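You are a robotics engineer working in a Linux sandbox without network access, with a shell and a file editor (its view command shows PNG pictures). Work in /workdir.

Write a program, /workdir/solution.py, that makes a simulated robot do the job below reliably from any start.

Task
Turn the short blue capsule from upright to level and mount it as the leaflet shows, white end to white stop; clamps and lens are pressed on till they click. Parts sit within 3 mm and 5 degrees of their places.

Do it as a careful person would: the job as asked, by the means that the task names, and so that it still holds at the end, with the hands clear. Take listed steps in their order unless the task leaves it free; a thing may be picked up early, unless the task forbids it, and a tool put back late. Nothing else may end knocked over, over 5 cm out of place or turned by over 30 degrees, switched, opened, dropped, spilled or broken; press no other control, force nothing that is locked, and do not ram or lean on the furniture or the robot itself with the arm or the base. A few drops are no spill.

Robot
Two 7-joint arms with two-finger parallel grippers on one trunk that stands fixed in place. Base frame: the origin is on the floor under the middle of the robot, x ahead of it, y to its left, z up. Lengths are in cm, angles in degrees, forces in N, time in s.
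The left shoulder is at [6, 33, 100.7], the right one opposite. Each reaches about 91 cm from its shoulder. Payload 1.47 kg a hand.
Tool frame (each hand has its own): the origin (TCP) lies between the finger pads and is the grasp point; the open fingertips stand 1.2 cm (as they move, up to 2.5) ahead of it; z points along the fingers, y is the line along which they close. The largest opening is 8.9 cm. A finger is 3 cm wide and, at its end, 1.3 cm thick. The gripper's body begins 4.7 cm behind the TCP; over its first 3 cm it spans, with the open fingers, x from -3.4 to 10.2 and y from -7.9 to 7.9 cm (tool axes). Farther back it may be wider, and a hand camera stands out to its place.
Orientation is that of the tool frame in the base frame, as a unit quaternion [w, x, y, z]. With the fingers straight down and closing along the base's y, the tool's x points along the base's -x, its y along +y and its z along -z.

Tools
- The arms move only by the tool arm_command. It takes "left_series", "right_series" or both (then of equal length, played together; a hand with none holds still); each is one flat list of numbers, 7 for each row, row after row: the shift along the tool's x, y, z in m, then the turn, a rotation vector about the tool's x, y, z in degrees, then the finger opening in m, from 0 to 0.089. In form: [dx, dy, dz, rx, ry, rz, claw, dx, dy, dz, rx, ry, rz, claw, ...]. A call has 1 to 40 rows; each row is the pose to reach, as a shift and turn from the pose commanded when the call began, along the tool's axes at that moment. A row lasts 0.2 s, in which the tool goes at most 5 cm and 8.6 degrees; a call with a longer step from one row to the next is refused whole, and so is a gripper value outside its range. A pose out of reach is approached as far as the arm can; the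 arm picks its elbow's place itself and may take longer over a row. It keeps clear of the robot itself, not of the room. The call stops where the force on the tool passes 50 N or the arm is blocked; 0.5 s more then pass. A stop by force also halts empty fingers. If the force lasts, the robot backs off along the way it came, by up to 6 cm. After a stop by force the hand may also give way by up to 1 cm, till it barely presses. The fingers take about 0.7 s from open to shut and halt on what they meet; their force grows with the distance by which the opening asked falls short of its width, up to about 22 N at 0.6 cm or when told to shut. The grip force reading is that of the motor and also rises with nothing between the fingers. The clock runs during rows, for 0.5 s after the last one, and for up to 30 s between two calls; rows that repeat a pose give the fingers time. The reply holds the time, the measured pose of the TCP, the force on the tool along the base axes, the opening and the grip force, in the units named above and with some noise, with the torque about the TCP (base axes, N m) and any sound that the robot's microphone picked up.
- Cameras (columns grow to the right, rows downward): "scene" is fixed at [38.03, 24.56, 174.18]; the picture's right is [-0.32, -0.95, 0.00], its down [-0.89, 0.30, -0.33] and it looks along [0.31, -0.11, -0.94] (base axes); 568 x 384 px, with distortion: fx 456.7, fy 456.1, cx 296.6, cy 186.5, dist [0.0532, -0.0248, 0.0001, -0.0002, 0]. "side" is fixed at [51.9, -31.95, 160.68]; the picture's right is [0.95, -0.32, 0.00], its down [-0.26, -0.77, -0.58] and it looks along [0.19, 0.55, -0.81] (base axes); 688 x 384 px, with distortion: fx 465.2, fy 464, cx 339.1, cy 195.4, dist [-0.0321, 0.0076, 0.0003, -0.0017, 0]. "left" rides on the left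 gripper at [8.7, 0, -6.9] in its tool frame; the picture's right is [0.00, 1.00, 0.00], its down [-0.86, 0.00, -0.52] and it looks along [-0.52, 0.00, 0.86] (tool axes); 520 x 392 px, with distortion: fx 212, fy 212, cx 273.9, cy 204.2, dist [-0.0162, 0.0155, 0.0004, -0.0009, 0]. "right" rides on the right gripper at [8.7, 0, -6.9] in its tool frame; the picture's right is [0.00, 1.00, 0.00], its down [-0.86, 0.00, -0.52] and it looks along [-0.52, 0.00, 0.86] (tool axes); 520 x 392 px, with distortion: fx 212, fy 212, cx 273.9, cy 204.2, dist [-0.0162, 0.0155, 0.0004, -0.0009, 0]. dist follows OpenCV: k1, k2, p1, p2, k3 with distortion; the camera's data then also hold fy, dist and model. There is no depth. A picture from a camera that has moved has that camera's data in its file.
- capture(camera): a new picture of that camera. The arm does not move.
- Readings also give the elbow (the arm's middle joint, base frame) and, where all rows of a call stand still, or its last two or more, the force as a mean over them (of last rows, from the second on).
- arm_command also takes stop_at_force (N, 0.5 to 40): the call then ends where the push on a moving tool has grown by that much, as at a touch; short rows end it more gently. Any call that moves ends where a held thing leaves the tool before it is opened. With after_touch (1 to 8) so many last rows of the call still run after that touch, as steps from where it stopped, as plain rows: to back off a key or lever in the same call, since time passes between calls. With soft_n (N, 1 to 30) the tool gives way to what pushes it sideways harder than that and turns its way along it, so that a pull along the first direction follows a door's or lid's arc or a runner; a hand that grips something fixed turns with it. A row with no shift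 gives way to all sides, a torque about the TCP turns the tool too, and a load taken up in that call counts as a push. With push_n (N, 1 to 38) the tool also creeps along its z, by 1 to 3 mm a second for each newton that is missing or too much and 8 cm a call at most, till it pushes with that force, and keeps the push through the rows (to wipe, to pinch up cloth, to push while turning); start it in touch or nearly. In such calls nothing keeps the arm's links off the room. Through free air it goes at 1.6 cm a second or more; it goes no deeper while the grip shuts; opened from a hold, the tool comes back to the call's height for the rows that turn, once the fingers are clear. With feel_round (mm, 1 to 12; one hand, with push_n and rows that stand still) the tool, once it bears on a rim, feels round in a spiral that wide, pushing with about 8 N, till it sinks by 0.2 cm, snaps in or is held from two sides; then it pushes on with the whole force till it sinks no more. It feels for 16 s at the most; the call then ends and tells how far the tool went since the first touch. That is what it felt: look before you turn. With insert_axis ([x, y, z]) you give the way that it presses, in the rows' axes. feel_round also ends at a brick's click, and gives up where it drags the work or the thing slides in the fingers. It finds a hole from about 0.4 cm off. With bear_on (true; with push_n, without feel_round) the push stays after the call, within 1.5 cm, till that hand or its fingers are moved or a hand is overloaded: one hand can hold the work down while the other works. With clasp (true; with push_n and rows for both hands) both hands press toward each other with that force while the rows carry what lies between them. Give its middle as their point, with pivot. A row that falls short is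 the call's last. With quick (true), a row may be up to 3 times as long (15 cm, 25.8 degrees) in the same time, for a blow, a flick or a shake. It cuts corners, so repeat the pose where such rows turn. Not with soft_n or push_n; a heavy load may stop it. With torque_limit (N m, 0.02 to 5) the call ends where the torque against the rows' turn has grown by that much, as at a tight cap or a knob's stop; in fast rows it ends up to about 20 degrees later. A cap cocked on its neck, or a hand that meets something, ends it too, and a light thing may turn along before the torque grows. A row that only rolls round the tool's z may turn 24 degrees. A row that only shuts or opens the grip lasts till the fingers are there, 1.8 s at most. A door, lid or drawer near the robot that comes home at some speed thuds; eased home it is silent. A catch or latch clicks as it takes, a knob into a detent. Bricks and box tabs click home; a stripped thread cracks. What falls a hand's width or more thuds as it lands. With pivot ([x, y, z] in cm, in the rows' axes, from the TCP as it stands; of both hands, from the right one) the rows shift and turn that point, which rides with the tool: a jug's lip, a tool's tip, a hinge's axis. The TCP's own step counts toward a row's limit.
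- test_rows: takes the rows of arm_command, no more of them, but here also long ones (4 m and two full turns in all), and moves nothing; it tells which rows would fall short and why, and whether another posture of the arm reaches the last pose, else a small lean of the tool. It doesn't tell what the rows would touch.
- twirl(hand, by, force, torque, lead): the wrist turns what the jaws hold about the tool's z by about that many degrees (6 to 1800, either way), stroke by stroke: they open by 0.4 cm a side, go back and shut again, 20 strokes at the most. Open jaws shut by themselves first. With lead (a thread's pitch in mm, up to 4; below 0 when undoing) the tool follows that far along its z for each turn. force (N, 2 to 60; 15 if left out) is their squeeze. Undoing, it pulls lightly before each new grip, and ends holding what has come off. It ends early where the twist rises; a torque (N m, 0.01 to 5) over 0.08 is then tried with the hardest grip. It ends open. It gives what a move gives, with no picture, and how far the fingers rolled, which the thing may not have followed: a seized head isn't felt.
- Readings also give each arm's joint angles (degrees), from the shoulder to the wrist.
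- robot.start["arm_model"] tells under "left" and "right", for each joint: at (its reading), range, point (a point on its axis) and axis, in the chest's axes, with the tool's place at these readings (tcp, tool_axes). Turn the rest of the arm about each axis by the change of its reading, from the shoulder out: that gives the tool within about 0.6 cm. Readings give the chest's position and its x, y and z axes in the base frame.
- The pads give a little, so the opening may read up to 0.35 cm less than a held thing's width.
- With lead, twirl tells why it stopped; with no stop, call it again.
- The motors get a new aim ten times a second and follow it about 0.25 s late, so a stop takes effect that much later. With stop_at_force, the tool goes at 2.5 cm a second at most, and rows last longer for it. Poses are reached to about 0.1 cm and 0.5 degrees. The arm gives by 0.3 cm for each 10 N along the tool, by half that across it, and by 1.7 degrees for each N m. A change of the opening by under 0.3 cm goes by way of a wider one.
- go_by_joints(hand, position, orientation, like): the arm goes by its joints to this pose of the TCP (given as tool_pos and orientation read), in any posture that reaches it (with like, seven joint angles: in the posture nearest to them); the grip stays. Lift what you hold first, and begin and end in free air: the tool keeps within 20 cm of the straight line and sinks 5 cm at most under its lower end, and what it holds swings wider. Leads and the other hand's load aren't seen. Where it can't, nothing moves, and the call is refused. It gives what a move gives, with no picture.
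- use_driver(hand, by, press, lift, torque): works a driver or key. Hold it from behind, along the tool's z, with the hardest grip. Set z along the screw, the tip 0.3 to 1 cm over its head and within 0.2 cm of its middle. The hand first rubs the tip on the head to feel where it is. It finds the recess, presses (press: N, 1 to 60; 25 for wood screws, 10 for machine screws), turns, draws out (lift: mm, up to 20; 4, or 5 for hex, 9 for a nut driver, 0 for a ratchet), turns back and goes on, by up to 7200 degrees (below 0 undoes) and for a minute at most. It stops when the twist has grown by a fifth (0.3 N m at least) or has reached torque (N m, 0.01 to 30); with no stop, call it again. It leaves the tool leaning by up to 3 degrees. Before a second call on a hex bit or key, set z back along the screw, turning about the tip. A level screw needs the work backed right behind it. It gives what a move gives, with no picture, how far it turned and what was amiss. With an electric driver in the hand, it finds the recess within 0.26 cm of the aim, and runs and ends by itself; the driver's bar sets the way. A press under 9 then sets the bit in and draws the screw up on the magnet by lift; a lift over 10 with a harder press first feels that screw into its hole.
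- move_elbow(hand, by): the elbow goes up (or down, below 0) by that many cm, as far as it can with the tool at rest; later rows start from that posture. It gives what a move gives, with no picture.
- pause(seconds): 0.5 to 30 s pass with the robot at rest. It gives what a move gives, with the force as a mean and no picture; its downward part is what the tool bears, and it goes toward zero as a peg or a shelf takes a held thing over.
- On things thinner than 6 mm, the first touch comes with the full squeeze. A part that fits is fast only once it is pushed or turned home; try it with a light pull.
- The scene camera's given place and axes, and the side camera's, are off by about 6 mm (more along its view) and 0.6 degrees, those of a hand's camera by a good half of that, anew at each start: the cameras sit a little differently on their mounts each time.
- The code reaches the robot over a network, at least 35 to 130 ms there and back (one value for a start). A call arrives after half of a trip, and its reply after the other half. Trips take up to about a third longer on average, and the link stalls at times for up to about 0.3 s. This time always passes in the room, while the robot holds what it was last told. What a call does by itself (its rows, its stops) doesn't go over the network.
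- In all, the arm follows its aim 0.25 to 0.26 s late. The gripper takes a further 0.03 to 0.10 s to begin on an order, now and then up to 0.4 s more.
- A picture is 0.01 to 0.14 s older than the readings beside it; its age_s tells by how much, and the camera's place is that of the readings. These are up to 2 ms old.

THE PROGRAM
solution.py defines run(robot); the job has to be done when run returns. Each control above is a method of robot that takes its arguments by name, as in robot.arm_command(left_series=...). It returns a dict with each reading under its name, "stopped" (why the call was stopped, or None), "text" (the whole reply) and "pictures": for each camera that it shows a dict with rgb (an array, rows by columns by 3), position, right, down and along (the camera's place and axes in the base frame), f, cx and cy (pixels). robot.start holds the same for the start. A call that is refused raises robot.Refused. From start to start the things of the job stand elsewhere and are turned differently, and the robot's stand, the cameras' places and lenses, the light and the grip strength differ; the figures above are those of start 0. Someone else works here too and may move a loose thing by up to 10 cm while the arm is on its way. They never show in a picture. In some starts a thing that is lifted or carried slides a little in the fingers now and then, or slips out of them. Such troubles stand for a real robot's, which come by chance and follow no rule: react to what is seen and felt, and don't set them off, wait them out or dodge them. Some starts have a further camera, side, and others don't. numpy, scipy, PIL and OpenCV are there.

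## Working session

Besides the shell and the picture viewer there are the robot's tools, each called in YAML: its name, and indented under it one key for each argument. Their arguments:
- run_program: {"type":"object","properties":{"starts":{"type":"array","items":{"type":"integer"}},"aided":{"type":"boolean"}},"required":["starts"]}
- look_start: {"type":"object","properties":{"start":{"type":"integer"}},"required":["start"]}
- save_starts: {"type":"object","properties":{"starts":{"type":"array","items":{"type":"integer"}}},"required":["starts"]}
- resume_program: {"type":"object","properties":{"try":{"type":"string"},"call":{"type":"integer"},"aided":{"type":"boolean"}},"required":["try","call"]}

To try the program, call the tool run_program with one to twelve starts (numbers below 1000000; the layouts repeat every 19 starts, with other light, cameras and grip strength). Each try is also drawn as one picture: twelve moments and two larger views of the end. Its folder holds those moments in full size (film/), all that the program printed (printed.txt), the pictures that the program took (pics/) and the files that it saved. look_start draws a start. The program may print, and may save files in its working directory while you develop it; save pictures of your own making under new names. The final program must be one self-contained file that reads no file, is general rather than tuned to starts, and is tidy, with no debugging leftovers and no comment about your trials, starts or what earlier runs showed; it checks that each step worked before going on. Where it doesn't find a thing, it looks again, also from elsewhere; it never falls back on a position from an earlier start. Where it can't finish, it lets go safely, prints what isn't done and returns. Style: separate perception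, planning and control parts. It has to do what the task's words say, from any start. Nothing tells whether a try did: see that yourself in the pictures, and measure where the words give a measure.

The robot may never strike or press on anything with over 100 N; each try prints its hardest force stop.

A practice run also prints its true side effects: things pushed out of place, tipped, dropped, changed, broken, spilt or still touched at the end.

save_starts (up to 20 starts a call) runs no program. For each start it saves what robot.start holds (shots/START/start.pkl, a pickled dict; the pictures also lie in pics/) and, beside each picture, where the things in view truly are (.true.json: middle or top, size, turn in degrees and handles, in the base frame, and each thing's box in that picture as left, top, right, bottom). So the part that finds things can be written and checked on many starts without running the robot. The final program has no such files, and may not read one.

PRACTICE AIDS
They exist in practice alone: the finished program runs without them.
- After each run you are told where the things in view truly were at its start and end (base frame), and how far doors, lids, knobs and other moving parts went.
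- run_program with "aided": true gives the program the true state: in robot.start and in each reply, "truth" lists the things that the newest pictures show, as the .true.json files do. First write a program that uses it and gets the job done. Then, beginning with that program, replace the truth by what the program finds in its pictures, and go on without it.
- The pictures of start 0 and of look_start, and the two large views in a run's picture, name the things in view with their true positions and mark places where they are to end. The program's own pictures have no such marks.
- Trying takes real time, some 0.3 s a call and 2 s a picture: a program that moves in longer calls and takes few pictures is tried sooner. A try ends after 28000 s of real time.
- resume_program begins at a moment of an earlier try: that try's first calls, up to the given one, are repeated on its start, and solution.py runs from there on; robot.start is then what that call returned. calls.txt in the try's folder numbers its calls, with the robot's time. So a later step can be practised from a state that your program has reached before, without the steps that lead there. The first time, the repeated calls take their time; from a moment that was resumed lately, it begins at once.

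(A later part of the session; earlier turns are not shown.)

```bash
cd /workdir; ls; ls dev; ls runs; cat dev/p00_head.py dev/p10_solid.py dev/p20_view.py
```

```text
dev
m1.png
m2.png
pics
runs
shots
solution.py
start0
tools_list.py
armmodel.txt
base.py
br.pkl
ca.pkl
e1.py
e2.py
e3.py
e4.py
e5.py
e6.py
e7.py
e8.py
fit_fingers.py
k0.py
kin0.py
mont.py
p00_head.py
p10_solid.py
p20_view.py
sfit.py
shp.py
t.py
002_start0
003_start0
004_start13
005_start7
006_start13
007_start13
008_start13
009_start13
010_start13
011_start13
012_start13
"""Mount the capsule in its bracket, press both clamps on, then the lens.

Lengths are in cm, angles in degrees, forces in N. A pose is a 4 x 4 matrix.
The file has four parts: shapes and perception, planning, control, and the job.
"""
import itertools

import cv2
import numpy as np
from scipy import ndimage
from scipy.spatial import ConvexHull
from scipy.spatial.transform import Rotation

# ======================================================================
# Geometry
# ======================================================================

UP = np.array([0.0, 0.0, 1.0])
HANDS = ("right", "left")


def pose(position=(0, 0, 0), axes=None):
    result = np.eye(4)
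    result[:3, 3] = position
    if axes is not None:
        result[:3, :3] = axes
    return result


def shift(x=0.0, y=0.0, z=0.0):
    return pose((x, y, z))


def turn(axis, degrees):
    return pose(axes=Rotation.from_euler(axis, degrees, degrees=True).as_matrix())


def inverse(p):
    return pose(-p[:3, :3].T @ p[:3, 3], p[:3, :3].T)


def apply(p, points):
    return np.asarray(points) @ p[:3, :3].T + p[:3, 3]


def from_twist(twist):
    """The pose of six numbers: a shift, then a rotation vector in degrees."""
    return pose(twist[:3], Rotation.from_rotvec(twist[3:], degrees=True).as_matrix())


def to_twist(p):
    return np.r_[p[:3, 3], Rotation.from_matrix(p[:3, :3]).as_rotvec(degrees=True)]


def gap(a, b):
    """Distance and angle between two poses."""
    twist = to_twist(inverse(a) @ b)
    return np.linalg.norm(twist[:3]), np.linalg.norm(twist[3:])


def unit(vectors):
    return vectors / np.maximum(np.linalg.norm(vectors, axis=-1, keepdims=True), 1e-9)


# ======================================================================
# Perception: shapes
# ======================================================================

# What a solid looks like at its outline; this picks the picture channel to search in.
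ANY, DARK, BLUE, ORANGE = range(4)


class Solid:
    """A convex body, with the edges that can show in a picture."""

    def __init__(self, corners, look=ANY, smooth=False, drawn=True):
        self.corners = np.asarray(corners, float)
        self.look, self.smooth, self.drawn = look, smooth, drawn
        hull = ConvexHull(self.corners)
        planes = np.unique(hull.equations.round(4), axis=0)
        self.normals, self.offsets = planes[:, :3], -planes[:, 3]
        self.centre = self.corners.mean(0)
        self.radius = np.linalg.norm(self.corners - self.centre, axis=1).max()
        self.edges = []
        for face, others in enumerate(hull.neighbors):
            for k, other in enumerate(others):
                n1, n2 = hull.equations[face, :3], hull.equations[other, :3]
                if other > face and n1 @ n2 < 0.99995:
                    self.edges.append((*np.delete(hull.simplices[face], k), n1, n2))

    def hides(self, points, eye, margin):
        """Which points lie behind this solid, grown by margin, as seen from eye."""
        rays = eye - points
        along = np.clip(((self.centre - points) * rays).sum(1) / (rays ** 2).sum(1), 0, 1)
        miss = np.linalg.norm(points + along[:, None] * rays - self.centre, axis=1)
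        near = np.flatnonzero(miss < self.radius + margin)
        rate = rays[near] @ self.normals.T
        rate[np.abs(rate) < 1e-9] = 1e-9
        reach = (self.offsets + margin - points[near] @ self.normals.T) / rate
        enter = np.where(rate < 0, reach, 0.0).max(1, initial=0.0)
        leave = np.where(rate > 0, reach, 1.0).min(1, initial=1.0)
        hidden = np.zeros(len(points), bool)
        hidden[near] = leave > enter
        return hidden


class Shape:
    """A thing made of solids and painted lines, with points sampled along all its edges."""

    def __init__(self, solids, lines=(), spacing=0.25):
        self.solids = solids
        rows = []
        for solid in solids:
            for a, b, n1, n2 in solid.edges if solid.drawn else ():
                sharp = not solid.smooth and n1 @ n2 < 0.8
                rows.append((solid.corners[a], solid.corners[b], n1, n2, sharp, solid.look))
        rows += [(a, b, normal, normal, True, ANY) for a, b, normal in lines]
        counts = [max(1, int(np.linalg.norm(row[1] - row[0]) / spacing)) for row in rows]
        part = np.concatenate([(np.arange(n) + 0.5) / n for n in counts])[:, None]
        a, b, self.n1, self.n2, self.sharp, self.look = (
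            np.repeat(np.array(column), counts, axis=0) for column in zip(*rows))
        self.points, self.tangents = a + part * (b - a), unit(b - a)
        self.corners = np.concatenate([solid.corners for solid in solids])

    def hides(self, points, eye, margin):
        return np.any([solid.hides(points, eye, margin) for solid in self.solids], axis=0)

    def edges_from(self, eye):
        """Indices of the edge points that show from eye, and which of them are outline."""
        rays = unit(eye - self.points)
        facing1, facing2 = (self.n1 * rays).sum(1), (self.n2 * rays).sum(1)
        outline = facing1 * facing2 < 0
        crease = self.sharp & (np.minimum(facing1, facing2) > 0.15)
        shown = np.flatnonzero(outline | crease)
        shown = shown[~self.hides(self.points[shown], eye, -0.02)]
        return shown, outline[shown]


def box(x, y, z):
    return list(itertools.product(x, y, z))


def prism(axis, span, profile):
    """The corners of a profile drawn out over span along the axis with that index."""
    return [np.insert(np.array(point, float), axis, end) for end in span for point in profile]


def lathe(profile, sides=24):
    """The corners of a body turned about z; the profile lists (radius, z)."""
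    angles = np.arange(sides) * 2 * np.pi / sides
    return [(r * np.cos(a), r * np.sin(a), z) for r, z in profile for a in angles]


# ======================================================================
# Perception: pictures and edge fitting
# ======================================================================

class View:
    """One picture with its camera model."""

    def __init__(self, camera, picture):
        self.camera = camera
        axes = np.array([picture["right"], picture["down"], picture["along"]], float).T
        self.given = pose(picture["position"], Rotation.from_matrix(axes).as_matrix())
        self.focal = np.array([picture["f"], picture.get("fy", picture["f"])])
        self.centre = np.array([picture["cx"], picture["cy"]])
        self.lens = np.array(picture.get("dist", [0] * 5), float)
        self.rgb = np.asarray(picture["rgb"])[..., :3].astype(np.float32)
        self.size = np.array(self.rgb.shape[1::-1])
        # Lenses blur in linear light, so edges are located there, after a white balance.
        light = (self.rgb / 255) ** 2.2
        light /= np.percentile(light[::4, ::4], 85, axis=(0, 1)) + 1e-3
        red, green, blue = np.moveaxis(light, 2, 0)
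        self.grey = light.mean(2)
        self.channels = [self.grey, self.grey, (red + green) / 2 - blue, blue - red]

    def project(self, points):
        """Pixels of points given in the camera's frame."""
        x, y = (points[..., k] / np.maximum(points[..., 2], 0.5) for k in (0, 1))
        k1, k2, p1, p2, k3 = self.lens
        r2 = np.minimum(x * x + y * y, 3.0)
        radial = 1 + r2 * (k1 + r2 * (k2 + r2 * k3))
        u = x * radial + 2 * p1 * x * y + p2 * (r2 + 2 * x * x)
        v = y * radial + 2 * p2 * x * y + p1 * (r2 + 2 * y * y)
        return np.stack([u, v], -1) * self.focal + self.centre

    def rays(self, pixels):
        """Directions in the camera's frame through these pixels."""
        matrix = np.diag([*self.focal, 1.0])
        matrix[:2, 2] = self.centre
        flat = cv2.undistortPoints(np.array(pixels, float).reshape(-1, 1, 2), matrix, self.lens)
        return np.c_[flat[:, 0], np.ones(len(flat))]

    def inside(self, pixels, border=3):
        return ((pixels > border) & (pixels < self.size - 1 - border)).all(-1)

    def find_edges(self, pixels, normals, looks, reach):
        """Search along each outward normal; gives the offset of the edge and its strength."""
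        steps = np.arange(-reach - 1.5, reach + 1.51, 0.5)
        tangents = normals[:, ::-1] * [1, -1]
        spots = (pixels[:, None, None] + steps[None, :, None, None] * normals[:, None, None]
                 + np.array([-1.0, 0, 1])[None, None, :, None] * tangents[:, None, None])
        grid = np.moveaxis(spots, -1, 0)[::-1]
        level = ndimage.map_coordinates(self.grey, grid, order=1, mode="nearest").mean(2)
        profiles = level.copy()
        for look in (BLUE, ORANGE):
            profiles[looks == look] = ndimage.map_coordinates(
                self.channels[look], grid[:, looks == look], order=1, mode="nearest").mean(2)
        slope = ndimage.gaussian_filter1d(profiles, 1.3, axis=1, order=1, mode="nearest") * 2
        slope = np.where((looks == ANY)[:, None], np.abs(slope), slope)
        contrast = slope / (ndimage.gaussian_filter1d(level, 2, axis=1, mode="nearest") + 0.04)
        peaks = np.zeros(slope.shape, bool)
        peaks[:, 2:-2] = (slope[:, 2:-2] > slope[:, 1:-3]) & (slope[:, 2:-2] >= slope[:, 3:-1])
        merit = np.sqrt(np.clip(contrast - 0.025, 0, 0.6)) * np.exp(-(steps / reach) ** 2) * peaks
        best = np.clip(merit.argmax(1), 1, len(steps) - 2)
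        rows = np.arange(len(pixels))
        before, at, after = (slope[rows, best + k] for k in (-1, 0, 1))
        fine = np.clip((after - before) / np.maximum(2 * (2 * at - before - after), 1e-9), -1, 1)
        return steps[best] + fine * 0.5, np.where(merit.max(1) > 0, contrast[rows, best], 0.0)
```

```bash
cd /workdir; cat dev/shp.py dev/sfit.py dev/fit_fingers.py
```

```text
PIXEL_ORIGIN=0.0
def mir(c,sx,sy): return np.array(c,float)*[sx,sy,1]
BR=dict(px=10.5,py=5.5,pt=0.6,sx=4.6,sw=0.8,sh=1.6,ci=2.86,co=3.45,ch=4.2,cc=0.4,cci=0.22,cco=0.22,li=0.87,lo=1.22,ly0=3.0,ly1=4.2,lh=2.3,lc=0.35,lcx=0.25,ti=8.62,to=9.42,tw=1.6,th=5.15,tc=0.5,tcx=0.35)
def bracket(p):
    g=type('P',(),p); S=[(box((-g.px,g.px),(-g.py,g.py),(g.pt-0.02,g.pt)),ANY,False)]
    for sx in(1,-1):
        S.append((mir(prism(1,(-g.tw,g.tw),[(g.ti,g.pt),(g.to,g.pt),(g.to,g.th),(g.ti+g.tcx,g.th),(g.ti,g.th-g.tc)]),sx,1),ANY,False))
        S.append((mir(box((g.sx-g.sw,g.sx+g.sw),(-g.ci,g.ci),(g.pt,g.sh)),sx,1),ANY,False))
        for sy in(1,-1):
            S.append((mir(prism(0,(g.sx-g.sw,g.sx+g.sw),[(g.ci,g.pt),(g.co,g.pt),(g.co,g.ch-g.cc),(g.co-g.cco,g.ch),(g.ci+g.cci,g.ch),(g.ci,g.ch-g.cc)]),sx,sy),ANY,False))
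            for k in(1,-1):
                S.append((mir(prism(1,(g.ly0,g.ly1),[(g.sx+k*a,b) for a,b in[(g.li,g.pt),(g.lo,g.pt),(g.lo,g.lh),(g.li+g.lcx,g.lh),(g.li,g.lh-g.lc)]]),sx,sy),ANY,False))
    return S
CL=dict(t=0.8,li=3.5,lo=3.9,z1=4.7,y2=3.3,z2=5.7,y3=2.3,top=6.0,un=5.6,gz=4.3,gy=2.2,gw=1.4,gt=7.1,gx=0.8)
def clamp(p):
    g=type('P',(),p); S=[(box((-g.gx,g.gx),(-g.gw,g.gw),(g.top,g.gt)),DARK,False),(box((-g.t,g.t),(-g.gy,g.gy),(g.un,g.top)),DARK,False)]
    for s in(1,-1):
        S.append((mir(box((-g.t,g.t),(g.li,g.lo),(0,g.gz)),1,s),DARK,False))
        S.append((mir(prism(0,(-g.t,g.t),[(g.li,g.gz),(g.lo,g.gz),(g.lo,g.z1),(g.y2,g.z2),(g.y3,g.top),(g.gy,g.top),(g.gy,g.un)]),1,s),DARK,False))
    return S
CA=dict(a=2.8,b=2.2,n=3.0,L=8.5,e=1.6,sa=0.72,sb=0.6,m=2.2,sr=0.5,sh=3.0,sc=0.2,sct=0.15,cr=1.1,chh=2.35)
def capsule(p):
    g=type('P',(),p); t=(np.arange(32)+0.)*2*np.pi/32; c,s=np.cos(t),np.sin(t)
    ring=np.c_[np.sign(c)*np.abs(c)**(2/g.n),np.sign(s)*np.abs(s)**(2/g.n)]
    C=[]
    for sx in(1,-1):
        for th in np.linspace(0,np.pi/2,5):
            x=g.L-g.e+g.e*np.sin(th)**(2/g.m); k=max(np.cos(th),0)**(2/g.m)
            C+=[(sx*x,u*g.a*(g.sa+(1-g.sa)*k),v*g.b*(g.sb+(1-g.sb)*k)) for u,v in ring]
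    return [(C,BLUE,True),(lathe([(g.sr,g.chh),(g.sr,g.sh-g.sc),(g.sr-g.sct,g.sh)],16),ORANGE,True),(lathe([(g.cr,2.0),(g.cr,g.chh)],20),DARK,True)]
LE=dict(r=1.1,h1=1.4,r2=1.0,h2=1.8,r3=0.7,h3=2.08,r4=0.35,h=2.2)
def lens(p):
    g=type('P',(),p); return [(lathe([(g.r,0),(g.r,g.h1),(g.r2,g.h2),(g.r3,g.h3),(g.r4,g.h)],32),ORANGE,True)]
def tipz(w): return -3.004+np.sqrt(30.25-(w/2-0.9)**2)
FI=dict(h0=0.,px=1.5,pt=0.2,po=0.1,pl=3.9,pc=0.2,fx=1.55,ft=0.7,f0=0.0,rx=0.8,rt=1.4,ro=0.5,kx=1.5,ky=1.1,kz=4.3,kr=0.65)
def fingers(p,w):
    g=type('P',(),p); h=w/2+g.h0; t=tipz(w)+g.f0; S=[]
    for s in(1,-1):
        S.append((mir(prism(1,(h,h+g.pt),[(k*a,b) for k in(1,-1) for a,b in[(g.px,t-g.pl),(g.px,t-g.po-g.pc),(g.px-g.pc,t-g.po)]]),1,s),DARK,False))
        S.append((mir(box((-g.fx,g.fx),(h+g.pt,h+g.ft),(t-g.pl,t)),1,s),DARK,False))
        S.append((mir(box((-g.rx,g.rx),(h+g.ft,h+g.rt),(t-4.6,t-g.ro)),1,s),DARK,False))
    return S
# dev-only: fit shape parameters, object pose, mount and per-view offsets
import pickle,sys
for f in('p00_head','p10_solid','p20_view','shp'): exec(open(f'/workdir/dev/{f}.py').read())
sys.path.insert(0,'/workdir/dev'); from mont import mont
np.set_printoptions(precision=3,suppress=True,linewidth=170)
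def samples(S,base=None,spacing=0.2):
    if base is None:
        sol=[Solid(c,l,sm) for c,l,sm in S]; sh=Shape(sol,spacing=spacing); idx=[]; off=0
        for s in sol:
            for a,b,_,_ in s.edges:
                n=max(1,int(np.linalg.norm(s.corners[a]-s.corners[b])/spacing))
                idx+=[(a+off,b+off,(i+.5)/n) for i in range(n)]
            off+=len(s.corners)
        return sh,np.array(idx)
    C=np.concatenate([np.array(c,float) for c,_,_ in S]); a=C[base[:,0].astype(int)]; b=C[base[:,1].astype(int)]
    return a+(b-a)*base[:,2:]
FING=Shape([Solid(box((-1.7,1.7),(s*4.3,s*8),(-6,1.4))) for s in(1,-1)]+[Solid(box((-3.6,3.6),(-7,7),(-9,-4.5)))])
NOM=pose((8.72,0,-6.88),Rotation.from_matrix(np.array([[0,1,0],[-0.8557,0,-.5175],[-.5175,0,.8557]]).T).as_matrix())
def sfit(views,fn,p,free,X,dof,mount=None,vs=(1e-4,1e-4),reaches=(8,6,4,3,2.5,2,2,1.5,1.5,1.5),ms=(0.4,0.4),ps=0.15,offs=None):
    p=dict(p); p0=dict(p); M=np.zeros(6) if mount is None else mount.copy(); M0=M.copy(); O=np.zeros((len(views),6)) if offs is None else offs.copy(); x=np.zeros(6)
    for reach in reaches:
        sh,idx=samples(fn(p)); dP=[]
        for k in free:
            q=dict(p); q[k]+=1e-3; dP.append((samples(fn(q),idx)-sh.points)/1e-3)
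        n=len(free)+len(dof)+6+6*len(views); H=np.zeros((n,n)); g=np.zeros(n); st=[]; dbg=[]
        for vi,v in enumerate(views):
            def cam(M,o,x): return inverse(v.given@from_twist(o)@from_twist(M))@X@from_twist(x)
            C=cam(M,O[vi],x); eye=inverse(C)[:3,3]; i,outl=sh.edges_from(eye)
            Pc=apply(C,sh.points[i]); u=v.project(Pc); ok=v.inside(u)&(Pc[:,2]>2)&~FING.hides(apply(NOM,Pc),NOM[:3,3],0.2)
            i,outl,Pc,u=i[ok],outl[ok],Pc[ok],u[ok]
            t=unit(v.project(apply(C,sh.points[i]+0.01*sh.tangents[i]))-u); nn=t[:,::-1]*[1,-1]
            o=v.project(apply(C,sh.points[i]+0.01*(sh.n1[i]+sh.n2[i])))-u; nn*=np.sign((nn*o).sum(1)+1e-12)[:,None]
            r,s=v.find_edges(u,nn,np.where(outl,sh.look[i],ANY),reach)
            w=np.clip(s/0.15,0,1)/(1+(r/(0.25*reach))**2)/(0.5*reach)**2
            J=np.zeros((len(i),n)); D=lambda C2,P:((v.project(apply(C2,P))-u)*nn).sum(1)/1e-3
            for k in range(len(free)): J[:,k]=D(C,sh.points[i]+1e-3*dP[k][i])
            e=np.eye(6)*1e-3; b=len(free)
            for k,dd in enumerate(dof): J[:,b+k]=D(cam(M,O[vi],x+e[dd]),sh.points[i])
            b+=len(dof)
            for k in range(6):
                J[:,b+k]=D(cam(M+e[k],O[vi],x),sh.points[i]); J[:,b+6+6*vi+k]=D(cam(M,O[vi]+e[k],x),sh.points[i])
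            H+=J.T@(J*w[:,None]); g+=J.T@(w*r); st.append(np.median(np.abs(r[s>0.06]))); dbg.append((u,u+nn*r[:,None],s))
        sg=np.r_[[ps if reach<5 else 1e-3]*len(free),[10]*len(dof),[ms[0]]*3,[ms[1]]*3,([vs[0]]*3+[vs[1]]*3)*len(views)]
        cur=np.r_[[p[k]-p0[k] for k in free],[0]*len(dof),M-M0,O.ravel()]
        d=np.linalg.solve(H+np.diag(1/sg**2),g-cur/sg**2)
        for k,kk in enumerate(free): p[kk]+=d[k]
        b=len(free); x[dof]+=d[b:b+len(dof)]; b+=len(dof); M+=d[b:b+6]; O+=d[b+6:].reshape(-1,6)
    print('res',np.array(st)); print('pose',to_twist(X@from_twist(x))); print('mount',M); print({k:round(float(p[k]),3) for k in free})
    return p,X@from_twist(x),M,O,dbg
def draw(v,dbg,crop=None,sc=4,gam=0.6):
    im=(255*np.clip(v.rgb[...,::-1]/210,0,1)**gam).astype('uint8'); u,m,s=dbg
    if crop is None:
        lo=np.maximum(u.min(0)-8,0).astype(int); hi=(u.max(0)+8).astype(int); crop=(lo[0],lo[1],hi[0],hi[1])
    im=cv2.resize(im[crop[1]:crop[3],crop[0]:crop[2]],None,fx=sc,fy=sc,interpolation=cv2.INTER_CUBIC)
    for a in (u-crop[:2]+0.5)*sc-0.5: cv2.circle(im,(int(a[0]*16),int(a[1]*16)),8,(0,0,255),-1,cv2.LINE_AA,4)
    return im
exec(open('sfit.py').read())
L=pickle.load(open('../runs/004_start13/log.pkl','rb'))[2:]
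V=[View(l['cam'],l['pic']) for l in L]
p,X,M,O=pickle.load(open('br.pkl','rb'))
fr=[k for k in BR if k not in('pt','cci','cco','lcx','sx')]
p,X,M13,O,dbg=sfit(V,bracket,p,fr,X,[0,1,2,5],M,vs=(0.05,0.05),reaches=(2,2,1.5,1.5,1.5,1.5))
L7=pickle.load(open('../runs/005_start7/log.pkl','rb'))
data=[(View('right',l['pic']),l['read']['right_gripper_width'],0) for l in L7[21:27]+L7[15:17]]
data+=[(V[i],8.89,1) for i in(0,2,9)]+[(View('left',L7[i]['pic']),8.92,2) for i in(1,7)]
pri=[(np.array([0.428,-0.058,-0.424,-0.557,0.299,0.022]),.07),(M13,.05),(np.array([0.444,-0.049,0.043,-0.423,-0.05,-0.057]),.1)]
for s in range(19):
    d=pickle.load(open(f'../shots/{s}/start.pkl','rb'))
    for h in HANDS: data.append((View(h,d['pictures'][h]),d[h+'_gripper_width'],len(pri))); pri.append((np.zeros(6),0.35))
Ms=np.array([m for m,_ in pri]); FI.update(ro=1.15,rx=0.8,rt=1.35,f0=-0.1,po=0.0); p=dict(FI); free=[k for k in FI if k[0]!="k" and k not in("pt","pl")]
for it,reach in enumerate((14,12,10,8,6,4,3,3,2,2,2,1.5,1.5,1.5)):
    n=len(free)+6*len(Ms); H=np.zeros((n,n)); g=np.zeros(n); dbg=[]; st=[]; cache={}
    for v,w,mi in data:
        if w not in cache:
            sh,idx=samples(fingers(p,w),spacing=0.12); cache[w]=sh,[(samples(fingers({**p,k:p[k]+1e-3},w),idx)-sh.points) for k in free]
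        sh,dP=cache[w]
        C=inverse(NOM@from_twist(Ms[mi])); i,o=sh.edges_from(inverse(C)[:3,3]); i=i[o&(sh.points[i,2]>tipz(w)-3.3)]
        u=v.project(apply(C,sh.points[i])); t=unit(v.project(apply(C,sh.points[i]+0.01*sh.tangents[i]))-u); nn=t[:,::-1]*[1,-1]
        o=v.project(apply(C,sh.points[i]+0.01*(sh.n1[i]+sh.n2[i])))-u; nn*=np.sign((nn*o).sum(1)+1e-12)[:,None]
        keep=~sh.hides(sh.points[i]+unit(sh.n1[i]+sh.n2[i])*0.08+(sh.points[i]-inverse(C)[:3,3]),inverse(C)[:3,3],0) if False else np.ones(len(i),bool)
        eye=inverse(C)[:3,3]; ray=v.rays(u+nn*1.5)@C[:3,:3]; keep=~sh.hides(eye+ray*30,eye,0)
        i,u,nn=i[keep],u[keep],nn[keep]
        r,s=v.find_edges(u,nn,sh.look[i],reach); wt=np.clip(s/0.3,0,1)/(1+(r/(0.25*reach))**2)/(0.5*reach)**2
        J=np.zeros((len(i),n)); D=lambda C2,P:((v.project(apply(C2,P))-u)*nn).sum(1)/1e-3
        for k in range(len(free)): J[:,k]=D(C,sh.points[i]+dP[k][i])
        for k in range(6): J[:,len(free)+6*mi+k]=D(inverse(NOM@from_twist(Ms[mi]+np.eye(6)[k]*1e-3)),sh.points[i])
        H+=J.T@(J*wt[:,None]); g+=J.T@(wt*r); dbg.append((u,u,s)); st.append(np.median(np.abs(r)))
    sg=np.r_[[0.3 if reach<9 else 1e-3]*len(free),np.repeat([s for _,s in pri],6)]; cur=np.r_[[p[k]-FI[k] for k in free],(Ms-[m for m,_ in pri]).ravel()]
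    d=np.linalg.solve(H+np.diag(1/sg**2),g-cur/sg**2)
    for k,kk in enumerate(free): p[kk]+=d[k]
    Ms+=d[len(free):].reshape(-1,6)
print(np.array(st)); print({k:round(float(p[k]),3) for k in free}); print(Ms[:3]); print(Ms[3:].mean(0),Ms[3:].std(0)); print(Ms[[3+14,3+26,3+15]])
mont([draw(data[i][0],dbg[i],c,4) for i,c in[(6,(110,230,230,360)),(2,(170,210,290,340)),(5,(210,210,330,340))]],'../m1.png',3)
```

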